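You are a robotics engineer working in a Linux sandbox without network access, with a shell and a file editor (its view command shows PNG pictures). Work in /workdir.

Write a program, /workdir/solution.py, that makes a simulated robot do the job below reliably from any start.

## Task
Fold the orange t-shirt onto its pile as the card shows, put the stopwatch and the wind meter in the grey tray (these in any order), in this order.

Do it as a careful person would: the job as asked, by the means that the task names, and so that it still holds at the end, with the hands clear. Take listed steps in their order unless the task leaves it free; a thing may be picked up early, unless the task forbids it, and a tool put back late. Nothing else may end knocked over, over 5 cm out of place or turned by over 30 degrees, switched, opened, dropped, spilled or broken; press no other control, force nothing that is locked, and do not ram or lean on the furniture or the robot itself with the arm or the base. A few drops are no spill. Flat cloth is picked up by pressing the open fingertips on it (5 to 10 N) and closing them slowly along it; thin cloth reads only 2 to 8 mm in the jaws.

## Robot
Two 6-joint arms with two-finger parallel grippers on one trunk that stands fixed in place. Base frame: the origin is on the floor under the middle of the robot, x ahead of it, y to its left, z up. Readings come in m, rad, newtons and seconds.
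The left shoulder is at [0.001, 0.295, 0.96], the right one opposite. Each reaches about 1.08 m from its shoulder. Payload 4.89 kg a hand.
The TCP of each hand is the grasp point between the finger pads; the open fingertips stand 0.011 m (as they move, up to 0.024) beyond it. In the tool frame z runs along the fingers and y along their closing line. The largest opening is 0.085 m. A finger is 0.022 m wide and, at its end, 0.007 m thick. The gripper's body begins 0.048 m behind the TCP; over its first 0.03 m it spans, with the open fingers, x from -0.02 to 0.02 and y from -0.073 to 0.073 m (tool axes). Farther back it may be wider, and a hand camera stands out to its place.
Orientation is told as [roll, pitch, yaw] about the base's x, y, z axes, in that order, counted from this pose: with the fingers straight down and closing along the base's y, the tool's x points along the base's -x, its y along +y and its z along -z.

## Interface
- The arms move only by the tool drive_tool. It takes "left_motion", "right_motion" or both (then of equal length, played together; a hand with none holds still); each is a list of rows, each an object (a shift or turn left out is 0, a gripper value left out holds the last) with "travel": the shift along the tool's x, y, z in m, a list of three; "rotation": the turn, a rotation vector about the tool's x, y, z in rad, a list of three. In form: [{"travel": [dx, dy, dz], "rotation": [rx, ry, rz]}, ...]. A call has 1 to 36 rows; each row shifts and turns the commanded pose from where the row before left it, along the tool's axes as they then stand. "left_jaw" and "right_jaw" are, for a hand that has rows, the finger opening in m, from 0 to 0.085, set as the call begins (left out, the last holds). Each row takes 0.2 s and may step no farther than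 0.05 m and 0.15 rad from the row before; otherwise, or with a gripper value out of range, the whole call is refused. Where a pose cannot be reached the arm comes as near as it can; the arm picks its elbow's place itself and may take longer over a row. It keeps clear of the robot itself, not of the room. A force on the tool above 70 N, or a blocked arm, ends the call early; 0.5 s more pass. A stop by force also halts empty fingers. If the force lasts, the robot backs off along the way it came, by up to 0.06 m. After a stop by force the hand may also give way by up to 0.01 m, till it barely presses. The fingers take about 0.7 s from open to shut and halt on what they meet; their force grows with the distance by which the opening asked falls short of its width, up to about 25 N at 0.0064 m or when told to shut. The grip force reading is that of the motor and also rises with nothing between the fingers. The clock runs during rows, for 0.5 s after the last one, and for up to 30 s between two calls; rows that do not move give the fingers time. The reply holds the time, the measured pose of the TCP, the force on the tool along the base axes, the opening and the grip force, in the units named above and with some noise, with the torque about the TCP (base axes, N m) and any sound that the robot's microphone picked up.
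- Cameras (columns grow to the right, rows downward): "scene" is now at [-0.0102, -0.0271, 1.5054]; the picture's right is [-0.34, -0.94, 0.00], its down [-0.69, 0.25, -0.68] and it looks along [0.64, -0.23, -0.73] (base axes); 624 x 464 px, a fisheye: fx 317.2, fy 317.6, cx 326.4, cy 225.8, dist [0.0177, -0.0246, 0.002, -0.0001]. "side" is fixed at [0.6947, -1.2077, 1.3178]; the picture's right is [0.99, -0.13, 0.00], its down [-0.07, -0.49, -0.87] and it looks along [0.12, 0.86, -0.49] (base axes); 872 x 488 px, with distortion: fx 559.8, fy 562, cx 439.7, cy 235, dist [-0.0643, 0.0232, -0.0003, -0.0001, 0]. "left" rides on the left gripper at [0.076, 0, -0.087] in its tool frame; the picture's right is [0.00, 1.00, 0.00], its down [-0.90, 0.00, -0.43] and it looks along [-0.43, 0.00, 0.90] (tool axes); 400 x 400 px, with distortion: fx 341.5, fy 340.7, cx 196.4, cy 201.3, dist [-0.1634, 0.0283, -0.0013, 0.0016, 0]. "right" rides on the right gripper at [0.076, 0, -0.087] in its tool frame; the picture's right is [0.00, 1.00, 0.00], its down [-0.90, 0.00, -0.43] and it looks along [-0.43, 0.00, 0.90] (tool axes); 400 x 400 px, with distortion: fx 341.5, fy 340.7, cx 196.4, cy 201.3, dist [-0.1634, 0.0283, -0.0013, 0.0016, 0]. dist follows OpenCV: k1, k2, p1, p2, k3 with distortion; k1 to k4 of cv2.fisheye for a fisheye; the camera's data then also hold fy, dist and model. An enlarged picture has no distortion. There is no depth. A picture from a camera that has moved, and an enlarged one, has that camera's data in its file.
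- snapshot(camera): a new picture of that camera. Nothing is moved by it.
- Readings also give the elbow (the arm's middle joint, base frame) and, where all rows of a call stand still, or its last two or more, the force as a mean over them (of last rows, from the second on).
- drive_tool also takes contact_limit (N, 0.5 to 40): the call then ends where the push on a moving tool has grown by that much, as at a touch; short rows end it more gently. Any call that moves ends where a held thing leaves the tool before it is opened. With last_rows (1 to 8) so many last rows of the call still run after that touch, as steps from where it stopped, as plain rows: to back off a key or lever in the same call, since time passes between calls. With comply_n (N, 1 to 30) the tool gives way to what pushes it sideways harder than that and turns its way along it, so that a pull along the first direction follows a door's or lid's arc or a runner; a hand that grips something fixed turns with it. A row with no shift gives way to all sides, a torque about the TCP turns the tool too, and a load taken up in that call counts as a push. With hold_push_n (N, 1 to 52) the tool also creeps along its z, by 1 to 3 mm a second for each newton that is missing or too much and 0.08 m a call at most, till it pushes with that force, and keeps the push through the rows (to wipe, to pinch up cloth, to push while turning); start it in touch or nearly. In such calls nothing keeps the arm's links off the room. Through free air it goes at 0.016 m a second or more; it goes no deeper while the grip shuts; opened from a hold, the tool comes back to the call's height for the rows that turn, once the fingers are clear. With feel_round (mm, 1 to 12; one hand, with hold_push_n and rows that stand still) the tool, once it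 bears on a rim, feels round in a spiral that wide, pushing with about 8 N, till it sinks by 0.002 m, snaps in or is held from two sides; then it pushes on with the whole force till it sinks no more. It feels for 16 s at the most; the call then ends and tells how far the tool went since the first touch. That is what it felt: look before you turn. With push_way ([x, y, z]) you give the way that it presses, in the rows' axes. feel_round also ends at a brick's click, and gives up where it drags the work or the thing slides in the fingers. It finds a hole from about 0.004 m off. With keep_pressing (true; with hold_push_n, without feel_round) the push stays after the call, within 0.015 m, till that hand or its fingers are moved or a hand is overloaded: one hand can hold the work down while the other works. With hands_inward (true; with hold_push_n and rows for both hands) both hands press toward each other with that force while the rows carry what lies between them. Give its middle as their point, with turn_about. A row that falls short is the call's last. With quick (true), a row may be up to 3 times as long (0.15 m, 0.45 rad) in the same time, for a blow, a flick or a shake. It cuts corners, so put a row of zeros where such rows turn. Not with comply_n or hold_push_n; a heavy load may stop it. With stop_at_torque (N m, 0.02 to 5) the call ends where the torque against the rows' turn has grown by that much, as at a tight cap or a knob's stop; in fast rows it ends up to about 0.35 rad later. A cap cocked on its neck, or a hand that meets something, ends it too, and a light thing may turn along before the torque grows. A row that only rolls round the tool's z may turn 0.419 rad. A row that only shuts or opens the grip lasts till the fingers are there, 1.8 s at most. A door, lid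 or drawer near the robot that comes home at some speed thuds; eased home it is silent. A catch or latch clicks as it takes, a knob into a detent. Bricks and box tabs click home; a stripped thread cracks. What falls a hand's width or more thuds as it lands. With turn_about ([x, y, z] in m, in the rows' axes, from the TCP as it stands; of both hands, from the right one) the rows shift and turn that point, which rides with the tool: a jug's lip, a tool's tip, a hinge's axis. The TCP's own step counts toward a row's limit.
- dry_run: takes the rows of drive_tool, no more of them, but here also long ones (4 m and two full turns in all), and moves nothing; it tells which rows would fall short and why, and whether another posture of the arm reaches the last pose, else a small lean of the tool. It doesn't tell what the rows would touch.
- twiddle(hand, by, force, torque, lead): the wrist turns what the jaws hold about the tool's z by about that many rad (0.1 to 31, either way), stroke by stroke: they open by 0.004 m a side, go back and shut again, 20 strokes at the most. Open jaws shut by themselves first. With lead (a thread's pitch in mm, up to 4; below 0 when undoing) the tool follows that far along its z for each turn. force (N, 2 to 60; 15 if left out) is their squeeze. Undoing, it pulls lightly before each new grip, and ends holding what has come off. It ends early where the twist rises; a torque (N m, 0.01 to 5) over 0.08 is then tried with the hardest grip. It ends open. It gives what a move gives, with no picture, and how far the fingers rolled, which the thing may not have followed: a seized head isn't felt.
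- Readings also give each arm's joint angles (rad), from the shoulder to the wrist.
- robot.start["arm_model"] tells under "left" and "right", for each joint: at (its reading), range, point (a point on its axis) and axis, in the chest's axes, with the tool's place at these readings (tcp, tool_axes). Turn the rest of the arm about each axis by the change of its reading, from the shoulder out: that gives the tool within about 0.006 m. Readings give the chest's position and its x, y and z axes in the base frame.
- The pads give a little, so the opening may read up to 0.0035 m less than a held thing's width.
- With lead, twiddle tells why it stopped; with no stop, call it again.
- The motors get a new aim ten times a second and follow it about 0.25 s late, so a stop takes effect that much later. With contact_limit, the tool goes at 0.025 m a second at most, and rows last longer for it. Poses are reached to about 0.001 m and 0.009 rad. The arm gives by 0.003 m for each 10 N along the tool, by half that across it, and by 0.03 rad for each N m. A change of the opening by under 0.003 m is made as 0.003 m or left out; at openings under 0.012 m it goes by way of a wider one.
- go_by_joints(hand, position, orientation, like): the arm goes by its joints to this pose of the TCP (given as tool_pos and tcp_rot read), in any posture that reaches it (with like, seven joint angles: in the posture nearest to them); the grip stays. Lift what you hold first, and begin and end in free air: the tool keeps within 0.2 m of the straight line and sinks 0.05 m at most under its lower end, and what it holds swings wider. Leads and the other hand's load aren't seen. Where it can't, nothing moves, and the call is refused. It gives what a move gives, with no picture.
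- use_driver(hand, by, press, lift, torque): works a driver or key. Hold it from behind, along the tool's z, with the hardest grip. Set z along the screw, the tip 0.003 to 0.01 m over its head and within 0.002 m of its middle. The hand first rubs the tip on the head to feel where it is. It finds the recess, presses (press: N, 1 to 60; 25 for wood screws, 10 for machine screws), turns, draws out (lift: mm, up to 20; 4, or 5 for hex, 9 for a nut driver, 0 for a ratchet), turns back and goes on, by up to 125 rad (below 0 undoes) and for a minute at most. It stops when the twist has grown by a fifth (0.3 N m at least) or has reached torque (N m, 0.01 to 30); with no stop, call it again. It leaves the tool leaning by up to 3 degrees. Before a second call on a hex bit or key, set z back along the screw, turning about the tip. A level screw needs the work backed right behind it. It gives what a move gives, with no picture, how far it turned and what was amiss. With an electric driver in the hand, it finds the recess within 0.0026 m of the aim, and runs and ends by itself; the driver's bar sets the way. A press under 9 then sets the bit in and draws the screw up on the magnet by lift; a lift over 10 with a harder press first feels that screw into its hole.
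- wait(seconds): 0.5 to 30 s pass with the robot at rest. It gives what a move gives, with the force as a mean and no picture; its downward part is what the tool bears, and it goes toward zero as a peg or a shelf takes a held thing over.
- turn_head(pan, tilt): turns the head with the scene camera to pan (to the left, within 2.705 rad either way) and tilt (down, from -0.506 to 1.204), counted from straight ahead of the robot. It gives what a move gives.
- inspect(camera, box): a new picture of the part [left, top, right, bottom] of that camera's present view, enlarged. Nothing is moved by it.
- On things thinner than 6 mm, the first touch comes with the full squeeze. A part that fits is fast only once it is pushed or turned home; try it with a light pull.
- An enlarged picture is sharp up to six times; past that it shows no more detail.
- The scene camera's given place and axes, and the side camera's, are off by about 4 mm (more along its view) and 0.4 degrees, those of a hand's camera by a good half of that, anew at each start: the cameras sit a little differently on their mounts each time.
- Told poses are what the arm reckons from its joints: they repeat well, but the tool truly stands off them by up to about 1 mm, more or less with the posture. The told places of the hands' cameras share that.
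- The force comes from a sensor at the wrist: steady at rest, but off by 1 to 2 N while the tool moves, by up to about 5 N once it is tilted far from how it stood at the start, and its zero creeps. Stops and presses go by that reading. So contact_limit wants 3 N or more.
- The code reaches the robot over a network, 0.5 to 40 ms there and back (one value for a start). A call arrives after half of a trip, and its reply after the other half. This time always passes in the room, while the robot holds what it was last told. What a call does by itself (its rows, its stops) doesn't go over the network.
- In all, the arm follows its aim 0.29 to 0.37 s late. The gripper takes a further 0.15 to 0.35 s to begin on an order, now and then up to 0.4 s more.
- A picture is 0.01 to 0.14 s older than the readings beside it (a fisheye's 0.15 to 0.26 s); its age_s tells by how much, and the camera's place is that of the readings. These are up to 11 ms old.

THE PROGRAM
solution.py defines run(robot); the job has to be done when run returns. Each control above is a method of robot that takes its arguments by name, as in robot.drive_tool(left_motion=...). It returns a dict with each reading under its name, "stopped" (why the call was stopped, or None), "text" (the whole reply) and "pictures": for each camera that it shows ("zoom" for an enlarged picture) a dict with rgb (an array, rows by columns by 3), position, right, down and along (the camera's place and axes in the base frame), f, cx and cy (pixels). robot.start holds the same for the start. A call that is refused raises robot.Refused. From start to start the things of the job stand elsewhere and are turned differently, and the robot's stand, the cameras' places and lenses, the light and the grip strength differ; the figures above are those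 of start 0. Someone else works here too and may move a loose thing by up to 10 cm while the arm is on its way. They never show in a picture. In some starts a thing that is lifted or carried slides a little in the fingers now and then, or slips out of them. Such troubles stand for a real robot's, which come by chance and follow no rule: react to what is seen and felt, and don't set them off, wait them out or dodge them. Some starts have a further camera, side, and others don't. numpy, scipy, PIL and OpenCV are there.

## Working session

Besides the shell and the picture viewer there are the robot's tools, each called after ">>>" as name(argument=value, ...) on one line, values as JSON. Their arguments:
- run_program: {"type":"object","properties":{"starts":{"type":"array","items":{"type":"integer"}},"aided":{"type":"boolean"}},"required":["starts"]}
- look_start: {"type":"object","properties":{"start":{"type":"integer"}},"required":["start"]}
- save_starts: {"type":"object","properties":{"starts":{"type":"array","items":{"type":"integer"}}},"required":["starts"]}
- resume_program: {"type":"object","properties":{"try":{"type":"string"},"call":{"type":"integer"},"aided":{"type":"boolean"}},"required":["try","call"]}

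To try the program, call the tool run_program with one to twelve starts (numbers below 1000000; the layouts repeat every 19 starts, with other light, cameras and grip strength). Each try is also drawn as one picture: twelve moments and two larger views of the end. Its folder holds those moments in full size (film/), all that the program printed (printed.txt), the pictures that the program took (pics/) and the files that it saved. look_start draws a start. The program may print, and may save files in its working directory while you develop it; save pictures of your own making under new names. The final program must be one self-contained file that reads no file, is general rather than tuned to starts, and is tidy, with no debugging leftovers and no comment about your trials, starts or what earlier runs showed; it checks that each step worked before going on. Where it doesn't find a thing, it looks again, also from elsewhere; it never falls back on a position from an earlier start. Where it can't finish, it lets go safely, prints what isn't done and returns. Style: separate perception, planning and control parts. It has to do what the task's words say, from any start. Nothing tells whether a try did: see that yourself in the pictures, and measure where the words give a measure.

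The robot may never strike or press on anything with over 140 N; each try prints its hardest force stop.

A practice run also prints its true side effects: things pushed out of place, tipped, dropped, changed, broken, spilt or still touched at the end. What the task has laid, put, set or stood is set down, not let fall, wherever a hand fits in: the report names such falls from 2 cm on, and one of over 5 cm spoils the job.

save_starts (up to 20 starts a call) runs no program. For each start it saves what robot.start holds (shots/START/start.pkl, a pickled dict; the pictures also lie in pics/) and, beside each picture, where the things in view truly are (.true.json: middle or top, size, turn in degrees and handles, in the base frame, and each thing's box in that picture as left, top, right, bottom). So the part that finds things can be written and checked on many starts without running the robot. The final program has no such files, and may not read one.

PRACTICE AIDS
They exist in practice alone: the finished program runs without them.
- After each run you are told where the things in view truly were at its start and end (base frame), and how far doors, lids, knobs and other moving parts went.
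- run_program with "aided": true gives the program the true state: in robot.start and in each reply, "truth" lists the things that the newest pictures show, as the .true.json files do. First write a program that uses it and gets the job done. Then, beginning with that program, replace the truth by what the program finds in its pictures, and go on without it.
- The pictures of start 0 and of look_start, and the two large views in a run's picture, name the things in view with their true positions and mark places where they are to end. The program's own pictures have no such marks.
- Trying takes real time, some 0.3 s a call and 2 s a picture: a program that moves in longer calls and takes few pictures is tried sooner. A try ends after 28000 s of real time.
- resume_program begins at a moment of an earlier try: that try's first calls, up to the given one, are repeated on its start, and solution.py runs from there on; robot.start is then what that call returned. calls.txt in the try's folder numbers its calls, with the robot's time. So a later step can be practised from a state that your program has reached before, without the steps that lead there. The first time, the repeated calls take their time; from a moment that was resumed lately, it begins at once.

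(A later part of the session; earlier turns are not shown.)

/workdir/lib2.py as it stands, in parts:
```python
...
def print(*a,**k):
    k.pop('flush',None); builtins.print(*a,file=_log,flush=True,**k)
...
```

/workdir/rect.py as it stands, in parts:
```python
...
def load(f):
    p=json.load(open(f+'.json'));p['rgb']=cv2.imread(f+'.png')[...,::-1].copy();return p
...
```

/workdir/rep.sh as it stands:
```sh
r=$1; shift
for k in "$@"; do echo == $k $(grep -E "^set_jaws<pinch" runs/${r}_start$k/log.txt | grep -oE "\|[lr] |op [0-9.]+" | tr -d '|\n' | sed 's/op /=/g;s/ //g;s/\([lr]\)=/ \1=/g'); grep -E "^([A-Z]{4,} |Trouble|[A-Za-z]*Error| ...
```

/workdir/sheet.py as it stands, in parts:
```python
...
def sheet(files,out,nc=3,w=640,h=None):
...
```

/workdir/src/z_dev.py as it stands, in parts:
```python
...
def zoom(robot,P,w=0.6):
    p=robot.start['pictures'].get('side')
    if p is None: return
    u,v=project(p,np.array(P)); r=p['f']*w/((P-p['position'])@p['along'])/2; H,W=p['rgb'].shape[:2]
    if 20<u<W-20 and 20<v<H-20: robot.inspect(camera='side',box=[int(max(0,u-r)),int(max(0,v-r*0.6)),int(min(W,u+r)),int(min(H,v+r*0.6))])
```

>>> run_program(starts=[0,1,2,3,5,4,17,13,11], aided=true)

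```text
start 0: the program ran to its end; ended at 123 s after 41 calls; force stops 0; side effects: none; picture: runs/011_start0/film.png
truly, at the start (base frame, m): orange t-shirt middle [0.869, -0.23, 0.742], its own corners (two of the hem, then the upper outer ends) [[0.609, -0.047, 0.742], [0.609, -0.412, 0.743], [0.996, -0.504, 0.743], [0.996, 0.045, 0.743]], the middle of its top edge [1.093, -0.23, 0.742], 100% lying open; stopwatch middle [0.806, -0.457, 0.749], turned -58.0 degrees; grey tray top [0.738, 0.119, 0.744], turned -106.0 degrees; wind meter middle [0.794, -0.681, 0.749], turned 108.0 degrees; open day tray middle [0.738, 0.119, 0.752], turned -106.0 degrees; folded orange t-shirt middle [0.97, 0.178, 0.771], turned -89.0 degrees
truly, at the end (base frame, m): orange t-shirt middle [0.983, 0.175, 0.805], its own corners (two of the hem, then the upper outer ends) [[1.018, 0.144, 0.785], [1.067, 0.125, 0.792], [1.027, 0.19, 0.829], [0.983, 0.226, 0.785]], the middle of its top edge [1.064, 0.104, 0.812], 23% lying open; stopwatch middle [0.806, -0.457, 0.749], turned -58.0 degrees; grey tray top [0.738, 0.119, 0.744], turned -106.0 degrees; wind meter middle [0.794, -0.681, 0.749], turned 108.0 degrees; folded orange t-shirt middle [0.97, 0.178, 0.771], turned -89.0 degrees; folded orange t-shirt middle [0.978, 0.182, 0.75], turned -91.0 degrees; open day tray middle [0.738, 0.119, 0.752], turned -106.0 degrees; swash plate middle [0.995, 0.355, 0.749], turned -90.0 degrees; blue tool box lid middle [1.273, 0.205, 1.01], turned to -0.0 degrees (shut 0.0, open 100.0); bearing block middle [0.925, 0.385, 0.746], turned -90.0 degrees; shaft collar middle [0.99, 0.435, 0.747], turned -90.0 degrees; spare receiver pack middle [0.19, -0.67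, 0.74], turned 5.0 degrees; rotor head middle [1.08, 0.42, 0.755], turned -90.0 degrees; blue tool box middle [1.281, 0.202, 0.855], turned 65.0 degrees
truly, parts that move: blue tool box lid turns from 0 (shut) to 100 (open) degrees: -0 at the start, -0 to -0 on the way, -0 at the end; blue tool box latch turns from 0 (shut) to 80 (open) degrees: -0 at the start, -0 to -0 on the way, -0 at the end

start 1: the program ran to its end; ended at 120 s after 43 calls; force stops 0; side effects: none; picture: runs/011_start1/film.png
truly, at the start (base frame, m): orange t-shirt middle [0.869, -0.23, 0.742], its own corners (two of the hem, then the upper outer ends) [[0.609, -0.047, 0.742], [0.609, -0.412, 0.743], [0.996, -0.504, 0.743], [0.996, 0.045, 0.743]], the middle of its top edge [1.093, -0.23, 0.742], 100% lying open; stopwatch middle [0.835, -0.533, 0.749], turned -12.0 degrees; grey tray top [0.694, 0.09, 0.744], turned -89.0 degrees; wind meter middle [0.733, -0.642, 0.749], turned -81.0 degrees; open day tray middle [0.694, 0.09, 0.752], turned -89.0 degrees
truly, at the end (base frame, m): orange t-shirt middle [0.985, 0.179, 0.805], its own corners (two of the hem, then the upper outer ends) [[1.07, 0.222, 0.783], [1.061, 0.158, 0.791], [1.074, 0.205, 0.793], [1.066, 0.144, 0.784]], the middle of its top edge [1.088, 0.182, 0.819], 21% lying open; stopwatch middle [0.835, -0.533, 0.749], turned -12.0 degrees; grey tray top [0.694, 0.09, 0.744], turned -89.0 degrees; wind meter middle [0.733, -0.642, 0.749], turned -81.0 degrees; folded orange t-shirt middle [0.97, 0.178, 0.771], turned -89.0 degrees; folded orange t-shirt middle [0.978, 0.182, 0.75], turned -91.0 degrees; open day tray middle [0.694, 0.09, 0.752], turned -89.0 degrees; blue tool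 box lid middle [1.273, 0.205, 1.01], turned to -0.0 degrees (shut 0.0, open 100.0); swash plate middle [0.995, 0.355, 0.749], turned -90.0 degrees; bearing block middle [0.925, 0.385, 0.746], turned -90.0 degrees; spare receiver pack middle [0.19, -0.67, 0.74], turned 5.0 degrees; rotor head middle [1.08, 0.42, 0.755], turned -90.0 degrees; blue tool box middle [1.281, 0.202, 0.855], turned 65.0 degrees
truly, parts that move: blue tool box lid turns from 0 (shut) to 100 (open) degrees: -0 at the start, -0 to -0 on the way, -0 at the end

start 2: the program ran to its end; ended at 119 s after 42 calls; force stops 0; side effects: none; picture: runs/011_start2/film.png
truly, at the start (base frame, m): orange t-shirt middle [0.869, -0.23, 0.742], its own corners (two of the hem, then the upper outer ends) [[0.609, -0.047, 0.742], [0.609, -0.412, 0.743], [0.996, -0.504, 0.743], [0.996, 0.045, 0.743]], the middle of its top edge [1.093, -0.23, 0.742], 100% lying open; stopwatch middle [0.724, -0.572, 0.749], turned -121.0 degrees; grey tray top [0.717, 0.093, 0.744], turned -94.0 degrees; wind meter middle [0.878, -0.605, 0.749], turned 12.0 degrees; open day tray middle [0.717, 0.093, 0.752], turned -94.0 degrees; folded orange t-shirt middle [0.97, 0.178, 0.771], turned -89.0 degrees; folded orange t-shirt middle [0.978, 0.182, 0.75], turned -91.0 degrees
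truly, at the end (base frame, m): orange t-shirt middle [0.944, 0.164, 0.801], its own corners (two of the hem, then the upper outer ends) [[1.049, 0.118, 0.79], [0.98, 0.162, 0.785], [1.003, 0.22, 0.808], [0.956, 0.082, 0.783]], the middle of its top edge [1.062, 0.129, 0.793], 23% lying open; stopwatch middle [0.724, -0.572, 0.749], turned -121.0 degrees; grey tray top [0.717, 0.093, 0.744], turned -94.0 degrees; wind meter middle [0.878, -0.605, 0.749], turned 12.0 degrees; folded orange t-shirt middle [0.97, 0.178, 0.771], turned -89.0 degrees; folded orange t-shirt middle [0.978, 0.182, 0.75], turned -91.0 degrees; open day tray middle [0.717, 0.093, 0.752], turned -94.0 degrees; blue tool box lid middle [1.273, 0.205, 1.01], turned to -0.0 degrees (shut 0.0, open 100.0); swash plate middle [0.995, 0.355, 0.749], turned -90.0 degrees; bearing block middle [0.925, 0.385, 0.746], turned -90.0 degrees; spare receiver pack middle [0.19, -0.67, 0.74], turned 5.0 degrees; rotor head middle [1.08, 0.42, 0.755], turned -90.0 degrees; blue tool box middle [1.281, 0.202, 0.855], turned 65.0 degrees
truly, parts that move: blue tool box lid turns from 0 (shut) to 100 (open) degrees: -0 at the start, -0 to -0 on the way, -0 at the end; blue tool box latch turns from 0 (shut) to 80 (open) degrees: -0 at the start, -0 to -0 on the way, -0 at the end

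start 3: the program ran to its end; ended at 119 s after 44 calls; force stops 0; side effects: none; picture: runs/011_start3/film.png
truly, at the start (base frame, m): orange t-shirt middle [0.869, -0.23, 0.742], its own corners (two of the hem, then the upper outer ends) [[0.609, -0.047, 0.742], [0.609, -0.412, 0.743], [0.996, -0.504, 0.743], [0.996, 0.045, 0.743]], the middle of its top edge [1.093, -0.23, 0.742], 100% lying open; stopwatch middle [0.833, -0.492, 0.749], turned -64.0 degrees; grey tray top [0.709, 0.115, 0.744], turned -72.0 degrees; wind meter middle [0.894, -0.649, 0.749], turned 110.0 degrees; open day tray middle [0.709, 0.115, 0.752], turned -72.0 degrees
truly, at the end (base frame, m): orange t-shirt middle [0.954, 0.177, 0.8], its own corners (two of the hem, then the upper outer ends) [[1.047, 0.183, 0.79], [1.058, 0.163, 0.807], [0.988, 0.233, 0.79], [1.011, 0.128, 0.802]], the middle of its top edge [1.068, 0.197, 0.826], 23% lying open; stopwatch middle [0.833, -0.492, 0.749], turned -64.0 degrees; grey tray top [0.709, 0.115, 0.744], turned -72.0 degrees; wind meter middle [0.894, -0.649, 0.749], turned 110.0 degrees; folded orange t-shirt middle [0.97, 0.178, 0.771], turned -89.0 degrees; folded orange t-shirt middle [0.978, 0.182, 0.75], turned -91.0 degrees; open day tray middle [0.709, 0.115, 0.752], turned -72.0 degrees; swash plate middle [0.995, 0.355, 0.749], turned -90.0 degrees; blue tool box lid middle [1.273, 0.205, 1.01], turned to -0.0 degrees (shut 0.0, open 100.0); bearing block middle [0.925, 0.385, 0.746], turned -90.0 degrees; shaft collar middle [0.99, 0.435, 0.747], turned -90.0 degrees; spare receiver pack middle [0.19, -0.67, 0.74], turned 5.0 degrees; rotor head middle [1.08, 0.42, 0.755], turned -90.0 degrees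; blue tool box middle [1.281, 0.202, 0.855], turned 65.0 degrees
truly, parts that move: blue tool box lid turns from 0 (shut) to 100 (open) degrees: -0 at the start, -0 to -0 on the way, -0 at the end; blue tool box latch turns from 0 (shut) to 80 (open) degrees: -0 at the start, -0 to -0 on the way, -0 at the end

start 5: the program ran to its end; ended at 95 s after 37 calls; force stops 0; side effects: none; picture: runs/011_start5/film.png
truly, at the start (base frame, m): orange t-shirt middle [0.869, -0.23, 0.742], its own corners (two of the hem, then the upper outer ends) [[0.609, -0.047, 0.742], [0.609, -0.412, 0.743], [0.996, -0.504, 0.743], [0.996, 0.045, 0.743]], the middle of its top edge [1.093, -0.23, 0.742], 100% lying open; stopwatch middle [0.789, -0.478, 0.749], turned 99.0 degrees; grey tray top [0.712, 0.105, 0.744], turned -83.0 degrees; wind meter middle [0.916, -0.598, 0.749], turned 175.0 degrees; open day tray middle [0.712, 0.105, 0.752], turned -83.0 degrees
truly, at the end (base frame, m): orange t-shirt middle [0.948, 0.164, 0.798], its own corners (two of the hem, then the upper outer ends) [[1.049, 0.152, 0.783], [1.036, 0.169, 0.791], [1.001, 0.204, 0.805], [0.952, 0.098, 0.795]], the middle of its top edge [1.052, 0.126, 0.795], 23% lying open; stopwatch middle [0.789, -0.478, 0.749], turned 99.0 degrees; grey tray top [0.712, 0.105, 0.744], turned -83.0 degrees; wind meter middle [0.916, -0.598, 0.749], turned 175.0 degrees; folded orange t-shirt middle [0.97, 0.178, 0.771], turned -89.0 degrees; folded orange t-shirt middle [0.978, 0.182, 0.75], turned -91.0 degrees; open day tray middle [0.712, 0.105, 0.752], turned -83.0 degrees; blue tool box lid middle [1.273, 0.205, 1.01], turned to -0.0 degrees (shut 0.0, open 100.0);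 swash plate middle [0.995, 0.355, 0.749], turned -90.0 degrees; bearing block middle [0.925, 0.385, 0.746], turned -90.0 degrees; spare receiver pack middle [0.19, -0.67, 0.74], turned 5.0 degrees; blue tool box middle [1.281, 0.202, 0.855], turned 65.0 degrees; rotor head middle [1.08, 0.42, 0.755], turned -90.0 degrees
truly, parts that move: blue tool box lid turns from 0 (shut) to 100 (open) degrees: -0 at the start, -0 to -0 on the way, -0 at the end; blue tool box latch turns from 0 (shut) to 80 (open) degrees: -0 at the start, -0 to -0 on the way, -0 at the end

start 4: the program ran to its end; ended at 117 s after 41 calls; force stops 0; side effects: none; picture: runs/011_start4/film.png
truly, at the start (base frame, m): orange t-shirt middle [0.869, -0.28, 0.742], its own corners (two of the hem, then the upper outer ends) [[0.609, -0.097, 0.742], [0.61, -0.462, 0.743], [0.996, -0.554, 0.743], [0.996, -0.005, 0.743]], the middle of its top edge [1.093, -0.28, 0.742], 100% lying open; stopwatch middle [0.759, -0.508, 0.749], turned -118.0 degrees; grey tray top [0.698, 0.044, 0.744], turned -93.0 degrees; wind meter middle [0.833, -0.644, 0.749], turned 173.0 degrees; open day tray middle [0.698, 0.044, 0.752], turned -93.0 degrees
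truly, at the end (base frame, m): orange t-shirt middle [0.926, 0.117, 0.799], its own corners (two of the hem, then the upper outer ends) [[1.026, 0.125, 0.785], [1.015, 0.11, 0.787], [0.968, 0.172, 0.796], [0.934, 0.048, 0.805]], the middle of its top edge [1.024, 0.087, 0.794], 24% lying open; stopwatch middle [0.759, -0.508, 0.749], turned -118.0 degrees; grey tray top [0.698, 0.044, 0.744], turned -93.0 degrees; wind meter middle [0.833, -0.644, 0.749], turned 173.0 degrees; folded orange t-shirt middle [0.97, 0.128, 0.771], turned -89.0 degrees; folded orange t-shirt middle [0.978, 0.132, 0.75], turned -91.0 degrees; open day tray middle [0.698, 0.044, 0.752], turned -93.0 degrees; swash plate middle [0.995, 0.305, 0.749], turned -90.0 degrees; blue tool box lid middle [1.273, 0.155, 1.01], turned to -0.0 degrees (shut 0.0, open 100.0); bearing block middle [0.925, 0.335, 0.746], turned -90.0 degrees; rotor head middle [1.08, 0.37, 0.755], turned -90.0 degrees; blue tool box middle [1.281, 0.152, 0.855], turned 65.0 degrees
truly, parts that move: blue tool box lid turns from 0 (shut) to 100 (open) degrees: -0 at the start, -0 to -0 on the way, -0 at the end; blue tool box latch turns from 0 (shut) to 80 (open) degrees: -0 at the start, -0 to -0 on the way, -0 at the end

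start 17: the program ran to its end; ended at 99 s after 42 calls; force stops 0; side effects: none; picture: runs/011_start17/film.png
truly, at the start (base frame, m): orange t-shirt middle [0.869, -0.33, 0.742], its own corners (two of the hem, then the upper outer ends) [[0.609, -0.147, 0.742], [0.61, -0.512, 0.743], [0.996, -0.604, 0.743], [0.996, -0.055, 0.743]], the middle of its top edge [1.093, -0.33, 0.742], 100% lying open; stopwatch middle [0.831, -0.614, 0.749], turned -75.0 degrees; grey tray top [0.708, 0.016, 0.744], turned -85.0 degrees; wind meter middle [0.847, -0.721, 0.749], turned 128.0 degrees; open day tray middle [0.708, 0.016, 0.752], turned -85.0 degrees
truly, at the end (base frame, m): orange t-shirt middle [0.955, 0.076, 0.799], its own corners (two of the hem, then the upper outer ends) [[1.089, 0.115, 0.792], [1.059, 0.064, 0.798], [1.0, 0.127, 0.808], [0.984, 0.007, 0.805]], the middle of its top edge [1.066, 0.044, 0.817], 24% lying open; stopwatch middle [0.831, -0.614, 0.749], turned -75.0 degrees; grey tray top [0.708, 0.016, 0.744], turned -85.0 degrees; wind meter middle [0.847, -0.721, 0.749], turned 128.0 degrees; folded orange t-shirt middle [0.97, 0.078, 0.771], turned -89.0 degrees; folded orange t-shirt middle [0.978, 0.082, 0.75], turned -91.0 degrees; swash plate middle [0.995, 0.255, 0.749], turned -90.0 degrees; bearing block middle [0.925, 0.285, 0.746], turned -90.0 degrees; open day tray middle [0.708, 0.016, 0.752], turned -85.0 degrees; blue tool box lid middle [1.273, 0.105, 1.01], turned to -0.0 degrees (shut 0.0, open 100.0); shaft collar middle [0.99, 0.335, 0.747], turned -90.0 degrees; rotor head middle [1.08, 0.32, 0.755], turned -90.0 degrees; blue tool box middle [1.281, 0.102, 0.855], turned 65.0 degrees
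truly, parts that move: blue tool box lid turns from 0 (shut) to 100 (open) degrees: -0 at the start, -0 to -0 on the way, -0 at the end

start 13: the program ran to its end; ended at 118 s after 43 calls; force stops 0; side effects: none; picture: runs/011_start13/film.png
truly, at the start (base frame, m): orange t-shirt middle [0.742, 0.487, 0.742], its own corners (two of the hem, then the upper outer ends) [[0.429, 0.433, 0.742], [0.687, 0.175, 0.743], [1.026, 0.383, 0.743], [0.637, 0.771, 0.743]], the middle of its top edge [0.9, 0.646, 0.742], 100% lying open; stopwatch middle [0.875, 0.29, 0.749], turned -65.0 degrees; grey tray top [0.398, 0.585, 0.744], turned -43.0 degrees; wind meter middle [0.992, 0.259, 0.749], turned 40.0 degrees; open day tray middle [0.398, 0.585, 0.752], turned -43.0 degrees; spare receiver pack middle [0.573, -0.304, 0.74], turned 50.0 degrees
truly, at the end (base frame, m): orange t-shirt middle [0.513, 0.838, 0.799], its own corners (two of the hem, then the upper outer ends) [[0.571, 0.93, 0.803], [0.597, 0.915, 0.795], [0.486, 0.913, 0.8], [0.586, 0.821, 0.804]], the middle of its top edge [0.606, 0.91, 0.799], 23% lying open; stopwatch middle [0.225, 0.709, 0.749], turned -103.0 degrees; grey tray top [0.398, 0.585, 0.744], turned -43.0 degrees; wind meter middle [0.992, 0.259, 0.749], turned 40.0 degrees; folded orange t-shirt middle [0.525, 0.846, 0.771], turned -44.0 degrees; folded orange t-shirt middle [0.528, 0.856, 0.75], turned -46.0 degrees; blue tool box lid middle [0.72, 1.08, 1.01], turned to -0.0 degrees (shut 0.0, open 100.0); swash plate middle [0.417, 0.99, 0.749], turned -45.0 degrees; blue tool box middle [0.728, 1.083, 0.855], turned 110.0 degrees; bearing block middle [0.346, 0.962, 0.746], turned -45.0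 degrees; open day tray middle [0.398, 0.585, 0.752], turned -43.0 degrees; rotor head middle [0.431, 1.096, 0.755], turned -45.0 degrees; spare servo pack middle [0.481, -0.396, 0.74], turned 39.0 degrees
truly, parts that move: blue tool box lid turns from 0 (shut) to 100 (open) degrees: -0 at the start, -0 to -0 on the way, -0 at the end

start 11: the program ran to its end; ended at 118 s after 43 calls; force stops 0; side effects: club meter on the floor; club meter was dropped, not set down; wind meter was let fall 81 cm into its place; picture: runs/011_start11/film.png
truly, at the start (base frame, m): orange t-shirt middle [0.706, 0.523, 0.742], its own corners (two of the hem, then the upper outer ends) [[0.394, 0.468, 0.742], [0.652, 0.21, 0.743], [0.99, 0.418, 0.743], [0.602, 0.806, 0.743]], the middle of its top edge [0.865, 0.681, 0.742], 100% lying open; stopwatch middle [0.982, 0.229, 0.749], turned 21.0 degrees; grey tray top [0.347, 0.62, 0.744], turned -45.0 degrees; wind meter middle [0.889, 0.19, 0.749], turned -137.0 degrees; open day tray middle [0.347, 0.62, 0.752], turned -45.0 degrees; spare servo pack middle [0.445, -0.361, 0.74], turned 39.0 degrees; spare receiver pack middle [0.537, -0.269, 0.74], turned 50.0 degrees; folded orange t-shirt middle [0.49, 0.882, 0.771], turned -44.0 degrees; folded orange t-shirt middle [0.493, 0.891, 0.75], turned -46.0 degrees
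truly, at the end (base frame, m): orange t-shirt middle [0.587, 0.33, 0.745], its own corners (two of the hem, then the upper outer ends) [[0.56, 0.245, 0.674], [0.647, 0.232, 0.745], [0.767, 0.434, 0.742], [0.541, 0.284, 0.616]], the middle of its top edge [0.479, 0.455, 0.742], 34% lying open; stopwatch middle [0.982, 0.229, 0.749], turned 21.0 degrees; grey tray top [0.347, 0.62, 0.744], turned -45.0 degrees; wind meter middle [0.263, 0.356, 0.009], turned 121.0 degrees; folded orange t-shirt middle [0.49, 0.882, 0.771], turned -44.0 degrees; folded orange t-shirt middle [0.493, 0.891, 0.75], turned -46.0 degrees; blue tool box lid middle [0.685, 1.116, 1.01], turned to -0.0 degrees (shut 0.0, open 100.0); blue tool box middle [0.692, 1.119, 0.855], turned 110.0 degrees; swash plate middle [0.382, 1.025, 0.749], turned -45.0 degrees; bearing block middle [0.311, 0.997, 0.746], turned -45.0 degrees; open day tray middle [0.347, 0.62, 0.752], turned -45.0 degrees; rotor head middle [0.396, 1.131, 0.755], turned -45.0 degrees; shaft collar middle [0.322, 1.078, 0.747], turned -45.0 degrees; blue tool box latch middle [0.747, 1.23, 0.977], turned to -0.0 degrees (shut 0.0, open 80.0)
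truly, parts that move: blue tool box lid turns from 0 (shut) to 100 (open) degrees: -0 at the start, -0 to -0 on the way, -0 at the end; blue tool box latch turns from 0 (shut) to 80 (open) degrees: -0 at the start, -0 to -0 on the way, -0 at the end
```

```bash
cd /workdir; sh rep.sh 011 0 1 2 3 5 4 17 13 11; ls runs/011_start0 runs/011_start0/pics; cat sheet.py
python3 -c "
from sheet import sheet
import glob,os
fs=[]
for k in (0,1,2,3,5,4,17,13):
    for i in (1,2,3): fs.append('runs/011_start%d/m_%d.png'%(k,i))
sheet([f for f in fs],'/tmp/s.png',6,320,320)"
```

```text
== 0 l=0.0045 r=0.0035 l=0.0019 r=0.0077
0 (-1, 0.145, 'edge', 0)
STRIP L 0.487 W 0.184 [-0.001 -0.01 ] turn 0.8 [(-0.104, 0.082), (-0.101, 0.084), (-0.099, 0.085), (-0.096, 0.086), (-0.099, 0.084)]
WAVE back 0.125 ahead 0.305
PACKET L 0.234 W 0.194 [ 0.008 -0.002] turn 0.8
BITE 0.030
== 1 l=0.0041 r=0.0027 l=0.0065 r=0.0048
1 (-1, 0.17, 'scoop', 0)
STRIP L 0.499 W 0.185 [-0.008 -0.008] turn 0.2 [(-0.104, 0.084), (-0.101, 0.085), (-0.099, 0.087), (-0.099, 0.086), (-0.1, 0.087)]
WAVE back 0.125 ahead 0.251
PACKET L 0.243 W 0.200 [0.003 0.008] turn 1.0
BITE 0.018
== 2 l=0.0041 r=0.0036 l=0.0043 r=0.0065
2 (-1, 0.12, 'edge', 0.02)
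STRIP L 0.493 W 0.183 [-0.007 -0.008] turn 0.0 [(-0.101, 0.082), (-0.101, 0.084), (-0.099, 0.085), (-0.097, 0.084), (-0.1, 0.081)]
WAVE back 0.125 ahead 0.299
PACKET L 0.241 W 0.186 [ 0.002 -0.003] turn 0.8
BITE 0.036
== 3 l=0.0044 r=0.0032 l=0.0052 r=0.0068
3 (-1, 0.17, 'scoop', 0.02)
STRIP L 0.490 W 0.186 [ 0.001 -0.014] turn 1.0 [(-0.108, 0.079), (-0.105, 0.081), (-0.104, 0.082), (-0.1, 0.083), (-0.1, 0.083)]
WAVE back 0.125 ahead 0.260
PACKET L 0.239 W 0.197 [-0.001 -0.   ] turn 1.5
BITE 0.018
== 5 l=0.0040 r=0.0035 l=0.0047 r=0.0065
5 (1, 0.145, 'edge', 0.03)
STRIP L 0.486 W 0.191 [0.006 0.008] turn 1.2 [(-0.084, 0.106), (-0.083, 0.106), (-0.083, 0.108), (-0.081, 0.11), (-0.078, 0.117)]
WAVE back 0.125 ahead 0.312
PACKET L 0.240 W 0.199 [ 0.002 -0.   ] turn -1.2
BITE 0.036
== 4 l=0.0048 r=0.0036 l=0.0079 r=0.0067
4 (1, 0.145, 'edge', 0.02)
STRIP L 0.486 W 0.189 [0.005 0.002] turn 1.5 [(-0.09, 0.099), (-0.09, 0.1), (-0.087, 0.103), (-0.084, 0.102), (-0.079, 0.111)]
WAVE back 0.125 ahead 0.311
PACKET L 0.240 W 0.197 [ 0.004 -0.001] turn 1.2
BITE 0.034
== 17 l=0.0036 r=0.0024 l=0.0056 r=0.0044
17 (1, 0.17, 'scoop', 0.02)
STRIP L 0.484 W 0.185 [0.001 0.005] turn 2.2 [(-0.084, 0.105), (-0.083, 0.103), (-0.08, 0.106), (-0.075, 0.11), (-0.069, 0.117)]
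WAVE back 0.125 ahead 0.260
PACKET L 0.239 W 0.201 [ 0.003 -0.012] turn 2.2
BITE 0.018
== 13 l=0.0040 r=0.0036 l=0.0068 r=0.0068
13 (1, 0.14, 'scoop', 0.02)
STRIP L 0.493 W 0.189 [0.002 0.008] turn 0.8 [(-0.09, 0.106), (-0.085, 0.105), (-0.084, 0.107), (-0.082, 0.104), (-0.08, 0.107)]
WAVE back 0.250 ahead 0.167
PACKET L 0.235 W 0.197 [-0.001 -0.   ] turn 1.3
BITE 0.018
== 11 l=0.0399 r=0.0035 l=0.0000 r=0.0028
11 (1, 0.11, 'scoop', 0)
STRIP L 0.259 W 0.251 [-0.019 -0.011] turn 3.5 [(-0.177, 0.119), (-0.194, 0.121), (-0.171, 0.124), (-0.128, 0.131), (-0.071, 0.124)]
WAVE back 0.250 ahead 0.187
PACKET L 0.276 W 0.190 [ 0.035 -0.069] turn 24.7
BITE 0.018
runs/011_start0:
calls.txt
film
film.png
log.txt
m_1.png
m_2.png
m_3.png
pics
printed.txt
solution.py

runs/011_start0/pics:
000_left.json
000_left.png
000_right.json
000_right.png
000_scene.json
000_scene.png
000_side.json
000_side.png
021_right.json
021_right.png
022_zoom.json
022_zoom.png
031_zoom.json
031_zoom.png
034_zoom.json
034_zoom.png
040_left.json
040_left.png
041_zoom.json
041_zoom.png
050_zoom.json
050_zoom.png
055_zoom.json
055_zoom.png
057_left.json
057_left.png
import sys,glob,cv2,numpy as np,os
def sheet(files,out,nc=3,w=640,h=None):
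    ims=[]
    for f in files:
        im=cv2.imread(f); s=w/im.shape[1]
        hh=h or int(w*0.6)
        s=min(s,hh/im.shape[0]); im=cv2.resize(im,None,fx=s,fy=s,interpolation=cv2.INTER_AREA)
        c=np.zeros((hh,w,3),np.uint8); c[:im.shape[0],:im.shape[1]]=im[:hh,:w]
        cv2.putText(c,os.path.basename(f)[:-4],(5,18),0,0.6,(0,255,0),2); ims.append(c)
    while len(ims)%nc: ims.append(ims[0]*0)
    cv2.imwrite(out,np.vstack([np.hstack(ims[i:i+nc]) for i in range(0,len(ims),nc)]))
if __name__=='__main__':
    # sheet.py RUN [pattern] [nc] [w]
    d=sorted(glob.glob('runs/*'))[-1] if len(sys.argv)<2 or sys.argv[1]=='-' else glob.glob('runs/%s*'%sys.argv[1])[0]
    pats=(sys.argv[2] if len(sys.argv)>2 else '*').split(',')
    fs=sorted(set(f for p in pats for f in glob.glob(d+'/pics/'+p+'.png') if not os.path.basename(f).startswith('000')))
    sheet(fs,'pics/sheet.png',int(sys.argv[3]) if len(sys.argv)>3 else 3,int(sys.argv[4]) if len(sys.argv)>4 else 600); print(d,len(fs))
```

View /tmp/s.png

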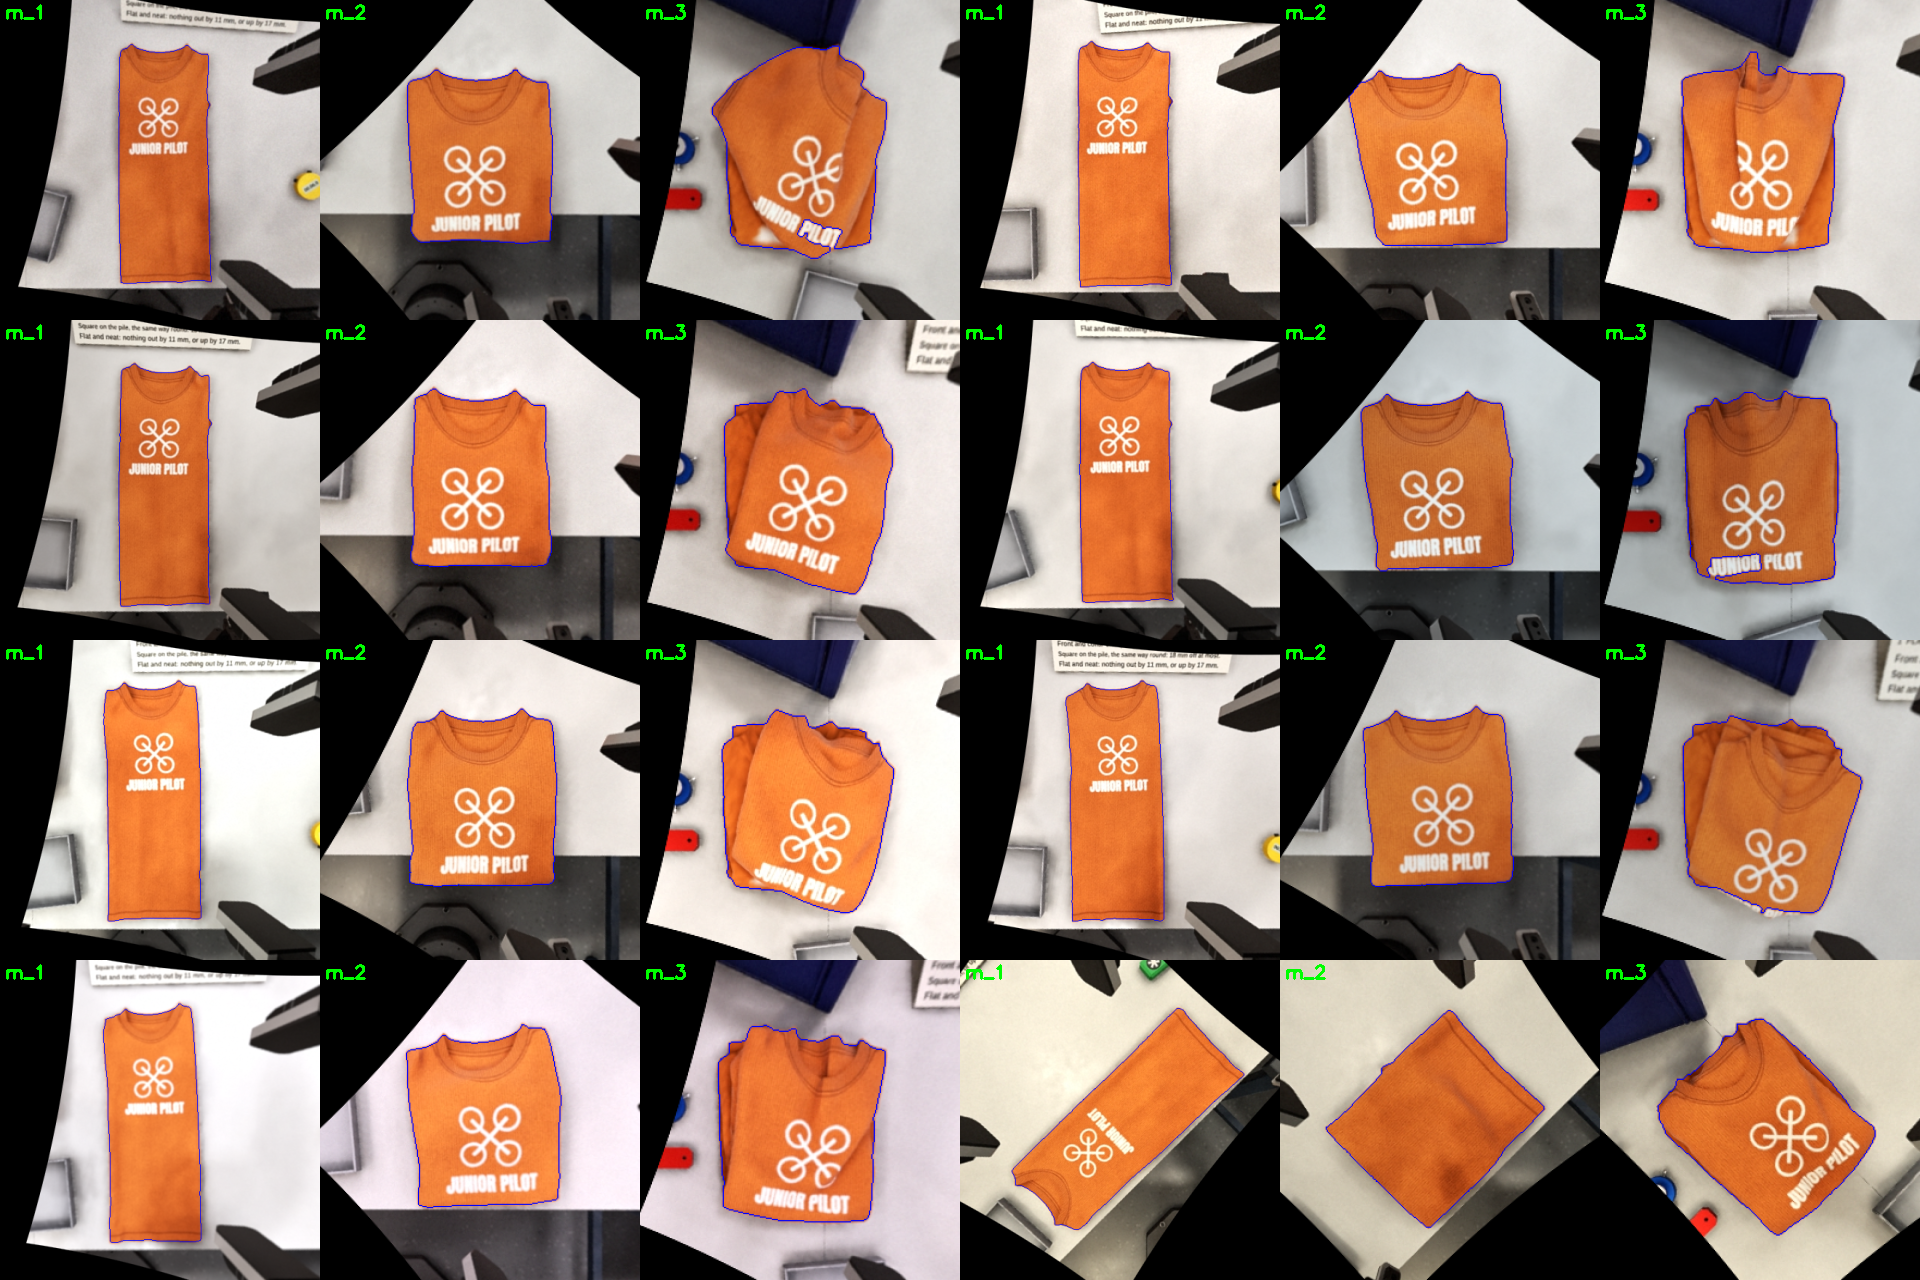

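```bash
cd /workdir; python3 -c "
from sheet import sheet
import glob,os
fs=[]
for k in (0,1,2,3,5,4,17,13):
    z=sorted(glob.glob('runs/011_start%d/pics/*zoom.png'%k)); print(k,len(z))
    if len(z)>=6 and len(fs)<20: fs+=z[1:6]
sheet(fs,'/tmp/s.png',5,380,240)"
```

```text
0 6
1 6
2 6
3 6
5 6
4 6
17 6
13 6
```

View /tmp/s.png

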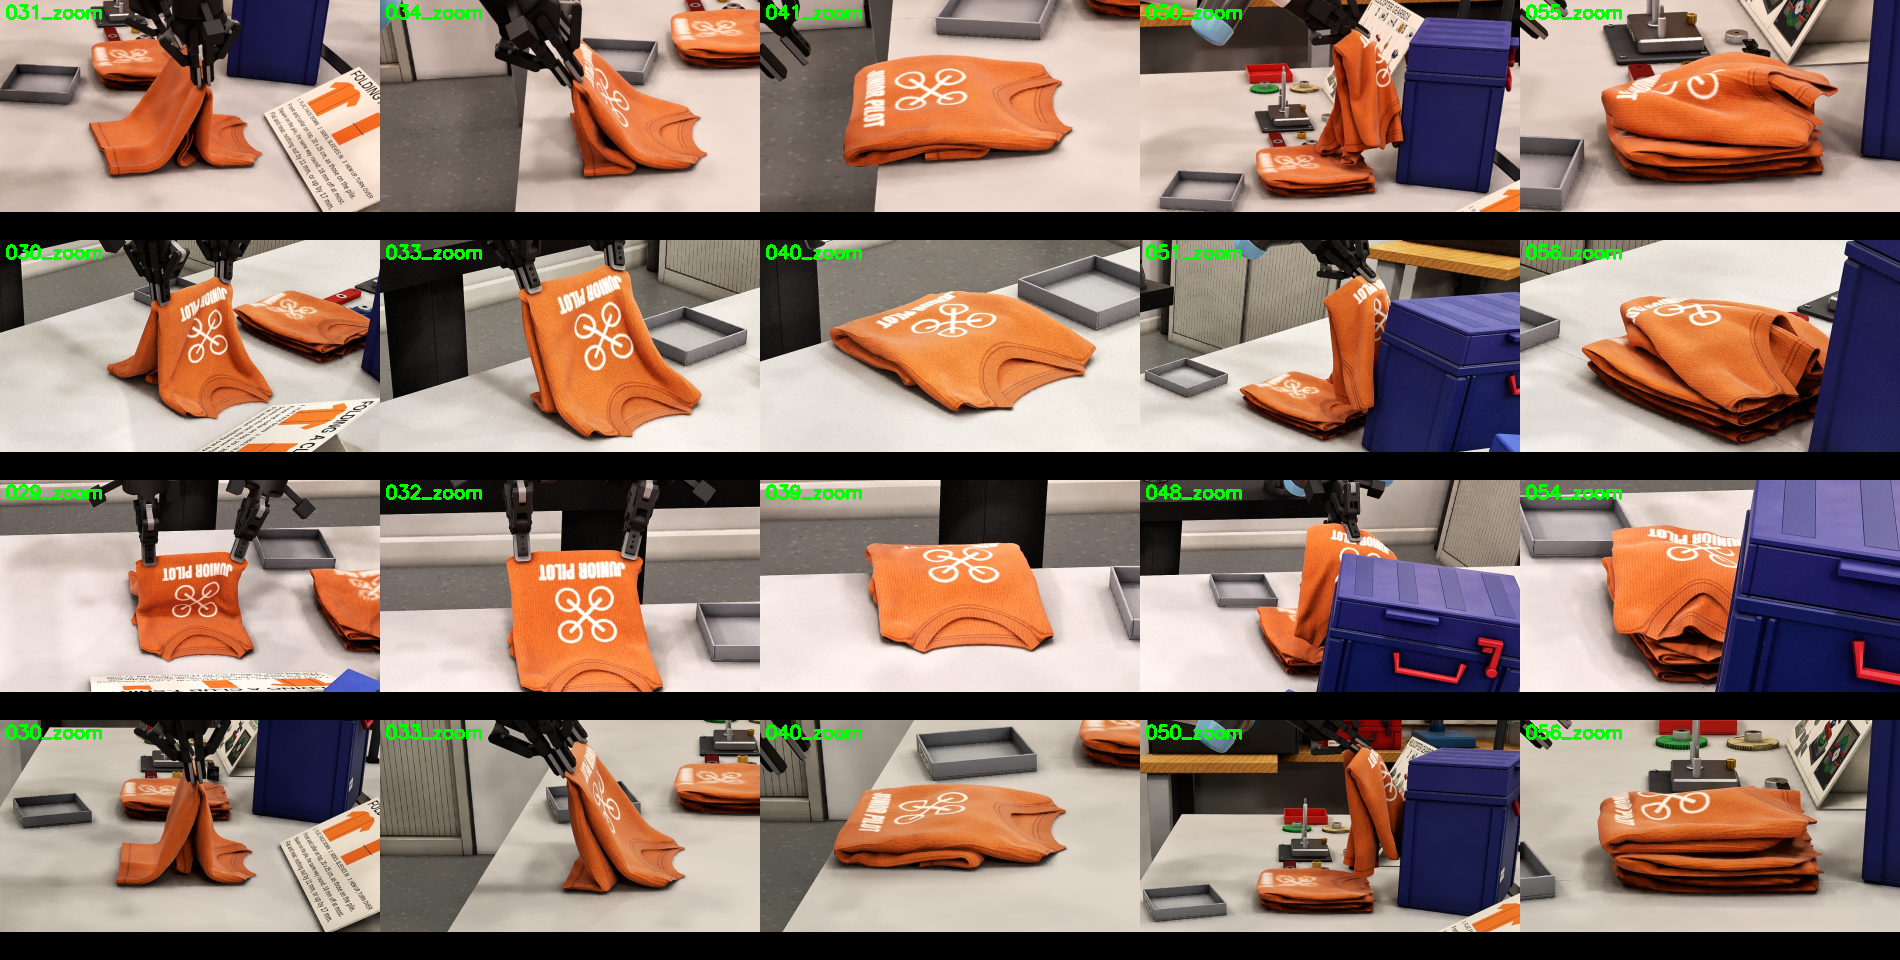

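```bash
cd /workdir; head -14 runs/011_start11/log.txt | cut -c1-200; python3 -c "
from sheet import sheet
import glob,os
fs=[]
for k in (13,17,4):
    z=sorted(glob.glob('runs/011_start%d/pics/*zoom.png'%k)); fs+=z[1:6]
sheet(fs,'/tmp/s.png',5,380,240)"; cat mock3.py; cat t.py
```

```text
11 (1, 0.11, 'scoop', 0)
travel<shift_thing t=5.8 r=5 |l [0.889, 0.189, 0.765] F[0.9, 1.1, -0.1] op 0.0805 g 0 
set_jaws<shift_thing t=7.7 r=9 |l [0.889, 0.189, 0.765] F[0.5, 0.4, 0.1] op 0.0399 g 35 
travel<shift_thing t=14.8 r=19 |l [0.189, 0.741, 0.77] F[-0.1, 1.0, -0.6] op 0.0399 g 35 
set_jaws<shift_thing t=16.5 r=22 |l [0.19, 0.741, 0.77] F[-0.1, 0.9, 0.0] op 0.0805 g 0 
PLAN cost 0.63 slack -0.000 {'right': 1, 'left': 1} right cpu 4.1
travel<pinch t=29.6 r=43 |l [0.335, 0.807, 0.87] F[0.3, -0.1, -1.1] op 0.0399 g 20 |r [0.466, 0.426, 0.782] F[-0.3, 0.1, 0.6] op 0.0360 g 0 
travel<pinch t=33.5 r=51 |l [0.77, 0.73, 0.782] F[0.6, 0.0, -0.9] op 0.0399 g 20 |r [0.466, 0.426, 0.782] F[-0.7, 0.2, 0.4] op 0.0360 g 0 
pinch<pinch_both t=34.4 r=65 |l [0.77, 0.732, 0.772] F[-0.2, 2.6, 9.7] op 0.0399 g 20 |r [0.464, 0.425, 0.768] F[-0.1, 0.3, 2.5] op 0.0360 g 0 
set_jaws<pinch t=36.7 r=98 |l [0.77, 0.731, 0.772] F[0.7, 1.8, 4.9] op 0.0399 g 34 |r [0.465, 0.425, 0.768] F[0.0, -0.4, 5.7] op 0.0035 g 33 
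main<run t=38.4 r=122 |r [0.469, 0.41, 0.906] F[-0.3, 0.3, -0.2] op 0.0035 g 32 |l [0.759, 0.729, 0.911] F[0.8, -0.4, -1.4] op 0.0399 g 35 
main<run t=44.5 r=190 |r [0.856, 0.289, 0.94] F[-1.9, 1.5, 0.7] op 0.0032 g 32 |l [0.578, 0.614, 0.949] F[0.1, 0.3, -0.7] op 0.0399 g 35 
main<run t=47.9 r=232 |r [0.697, 0.14, 0.774] F[-1.0, 1.6, 1.0] op 0.0035 g 32 |l [0.411, 0.454, 0.78] F[2.3, 1.6, 10.7] op 0.0399 g 35 
set_jaws<main t=50.0 r=254 |l [0.41, 0.454, 0.78] F[0.1, -0.5, -0.4] op 0.0399 g 35 |r [0.697, 0.14, 0.774] F[-1.1, 1.5, 0.6] op 0.0185 g 0 
"""plan check with ideal cloth; also checks each driven row against the arm model"""
import sys,os; sys.path.insert(0,'/workdir'); from mock import *
os.makedirs('/tmp/m',exist_ok=True); os.chdir('/tmp/m')
g={}; exec(compile(open('/workdir/solution.py').read(),'solution.py','exec'),g)
Frame=g['Frame']; S={}
class M(Mock):
    def snapshot(s,camera): return {'pictures':{camera:None}}
    def drive_tool(s,**a):
        arms={h:g['Arm'](s.start['arm_model'][h],np.array(s.start['chest position'])) for h in('left','right')}
        n=max(len(a.get(h+'_motion',[])) for h in arms); st={}
        for h in arms:
            p=np.array(s.st[h+'_tool_pos']);R=Rot.from_euler('xyz',s.st[h+'_tcp_rot']).as_matrix()@R0; L=[(p,R)]
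            for r in a.get(h+'_motion',[{'travel':[0,0,0],'rotation':[0,0,0]}]*n):
                p=p+R@r['travel'];R=R@Rot.from_rotvec(r['rotation']).as_matrix(); L.append((p,R))
            st[h]=arms[h].solve(*map(np.array,zip(*L)))
            w=(min(st[h]['reach'].min(),st[h]['room'].min()+0.02),g['lowest'](st[h]).min(),abs(np.unwrap(st[h]['roll'])).max())
            if w[0]<0.004 or w[1]<0.742 or w[2]>3.02: g['log']('WARN',h,np.round(w,3))
        gp=g['gap'](*st.values()).min()
        if gp<0.025: g['log']('WARN gap %.3f'%gp)
        return Mock.drive_tool(s,**a)
if __name__=='__main__':
    g['cloth_outline']=lambda *a:np.zeros((3,3)); g['zoom']=lambda *a:None
    def fit_box(o,a):
        f=sys._getframe(1).f_locals; return (f['K0'],0.245,0.205) if 'K0' in f else (f['G'],0.49,0.205)
    g.update(fit_box=fit_box)
    for k in sys.argv[1:]: g['log']('=====',k); g['run'](M(int(k)))
import sys,time,pickle,json,glob
exec(open('src/a_geom.py').read()); exec(open('src/c_plan.py').read())
np.set_printoptions(linewidth=200,suppress=True,precision=3)
def stand(k):
    s=pickle.load(open(f'shots/{k}/start.pkl','rb')); arms={h:Arm(s['arm_model'][h],np.array(s['chest position'])) for h in HANDS}
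    t=[t for f in glob.glob(f'shots/{k}/pics/*.true.json') for t in json.load(open(f))['things'] if t['name']=='orange t-shirt'][0]
    c=np.array(t['own_corners']); hem=(c[0]+c[1])/2; hem[2]=0.74
    return arms,Frame(hem,heading(np.array(t['neck'])-hem)),s
def show(tag,p,t0,full=True):
    print(tag,'cost %.2f slack %.3f'%(p.cost,p.slack),p.flips,p.first,'cpu %.1f'%(time.process_time()-t0))
    if full:
        for a in np.degrees(p.tilts).round().astype(int).reshape(-1,p.tilts.shape[-1]): print('    ',a.tolist())
```

View /tmp/s.png

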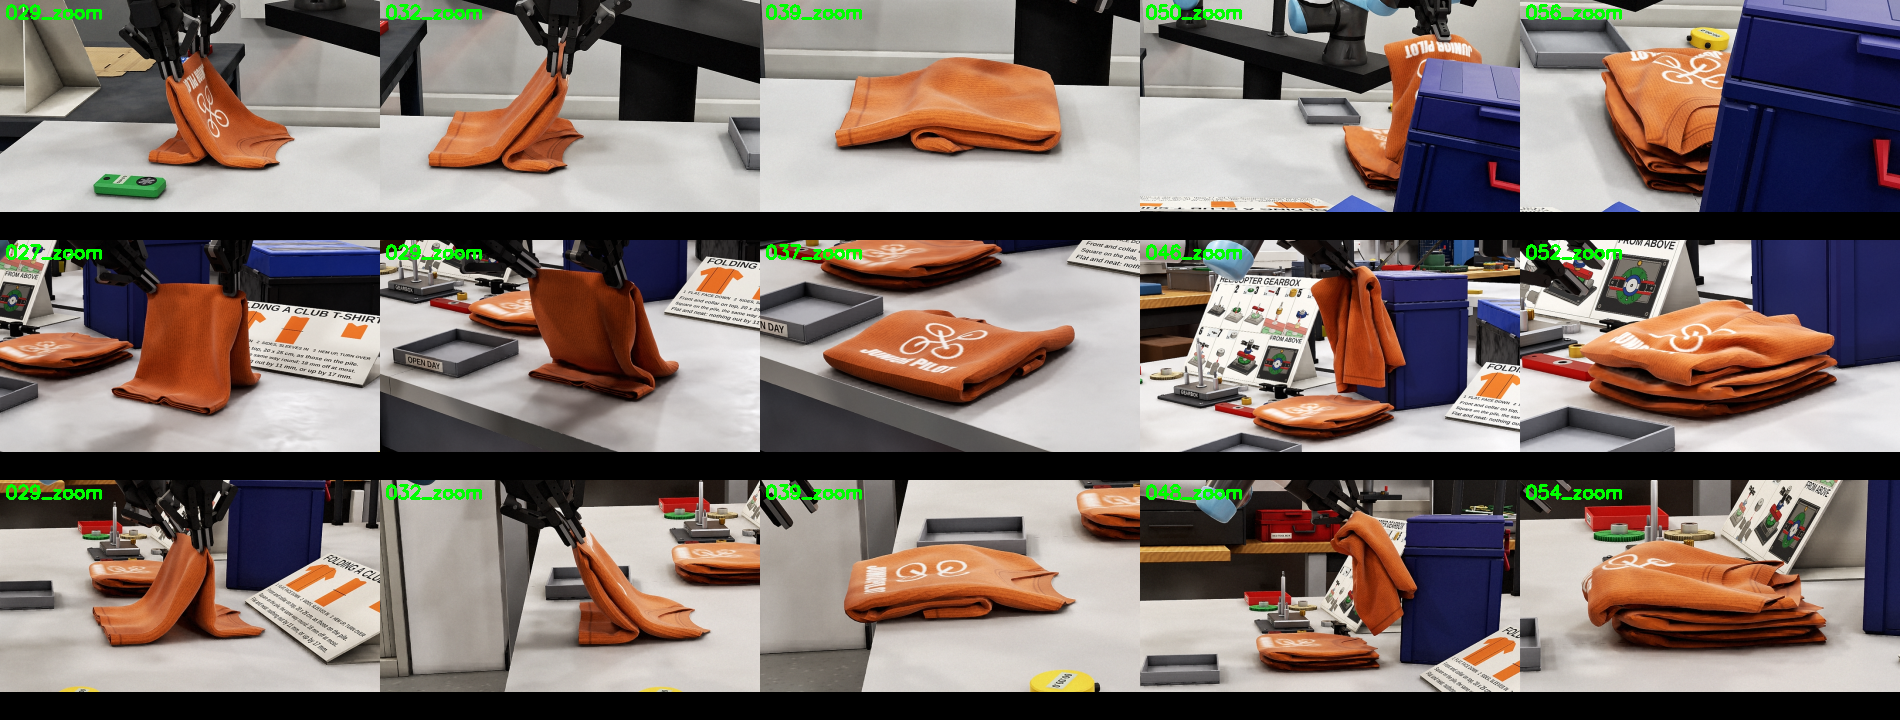

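```bash
cd /workdir; python3 -c "
from sheet import sheet
import glob
sheet(['runs/011_start0/pics/050_zoom.png','runs/011_start17/pics/046_zoom.png','runs/011_start0/pics/057_left.png','runs/011_start13/pics/000_scene.png'],'/tmp/s.png',2,800,600)
import cv2,json
for f in ['runs/011_start0/pics/050_zoom','runs/011_start17/pics/046_zoom']: print(cv2.imread(f+'.png').shape, json.load(open(f+'.json')))
"; python3 - <<'E'
import json,glob
s={}
for f in glob.glob('/workdir/shots/0/pics/*.true.json')+glob.glob('/workdir/shots/1/pics/*.true.json')+glob.glob('/workdir/shots/2/pics/*.true.json'):
    for t in json.load(open(f))['things']: s[t['name']]=t
for n,t in s.items(): print(n,t.get('centre') or t.get('top'),t.get('size'))
E
```

```text
(487, 872, 3) {'position': [0.6947, -1.2077, 1.3178], 'right': [0.9912, -0.1326, 0.0], 'down': [-0.0651, -0.4863, -0.8714], 'along': [0.1156, 0.8637, -0.4906], 'f': 1650.9, 'cx': 301.3, 'cy': 616.6, 'age_s': 0.098}
(487, 872, 3) {'position': [-0.0004, -0.8609, 1.0973], 'right': [0.5872, -0.8094, 0.0], 'down': [-0.1905, -0.1382, -0.9719], 'along': [0.7867, 0.5707, -0.2354], 'f': 1580.7, 'cx': 640.0, 'cy': 383.1, 'age_s': 0.025}
orange t-shirt [0.869, -0.23, 0.742] None
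stopwatch [0.724, -0.572, 0.749] [0.054, 0.056, 0.018]
grey tray [0.717, 0.093, 0.744] [0.13, 0.13]
wind meter [0.878, -0.605, 0.749] [0.04, 0.1, 0.019]
open day tray [0.717, 0.093, 0.752] [0.14, 0.14, 0.025]
folded orange t-shirt [0.978, 0.182, 0.75] [0.215, 0.244, 0.021]
```

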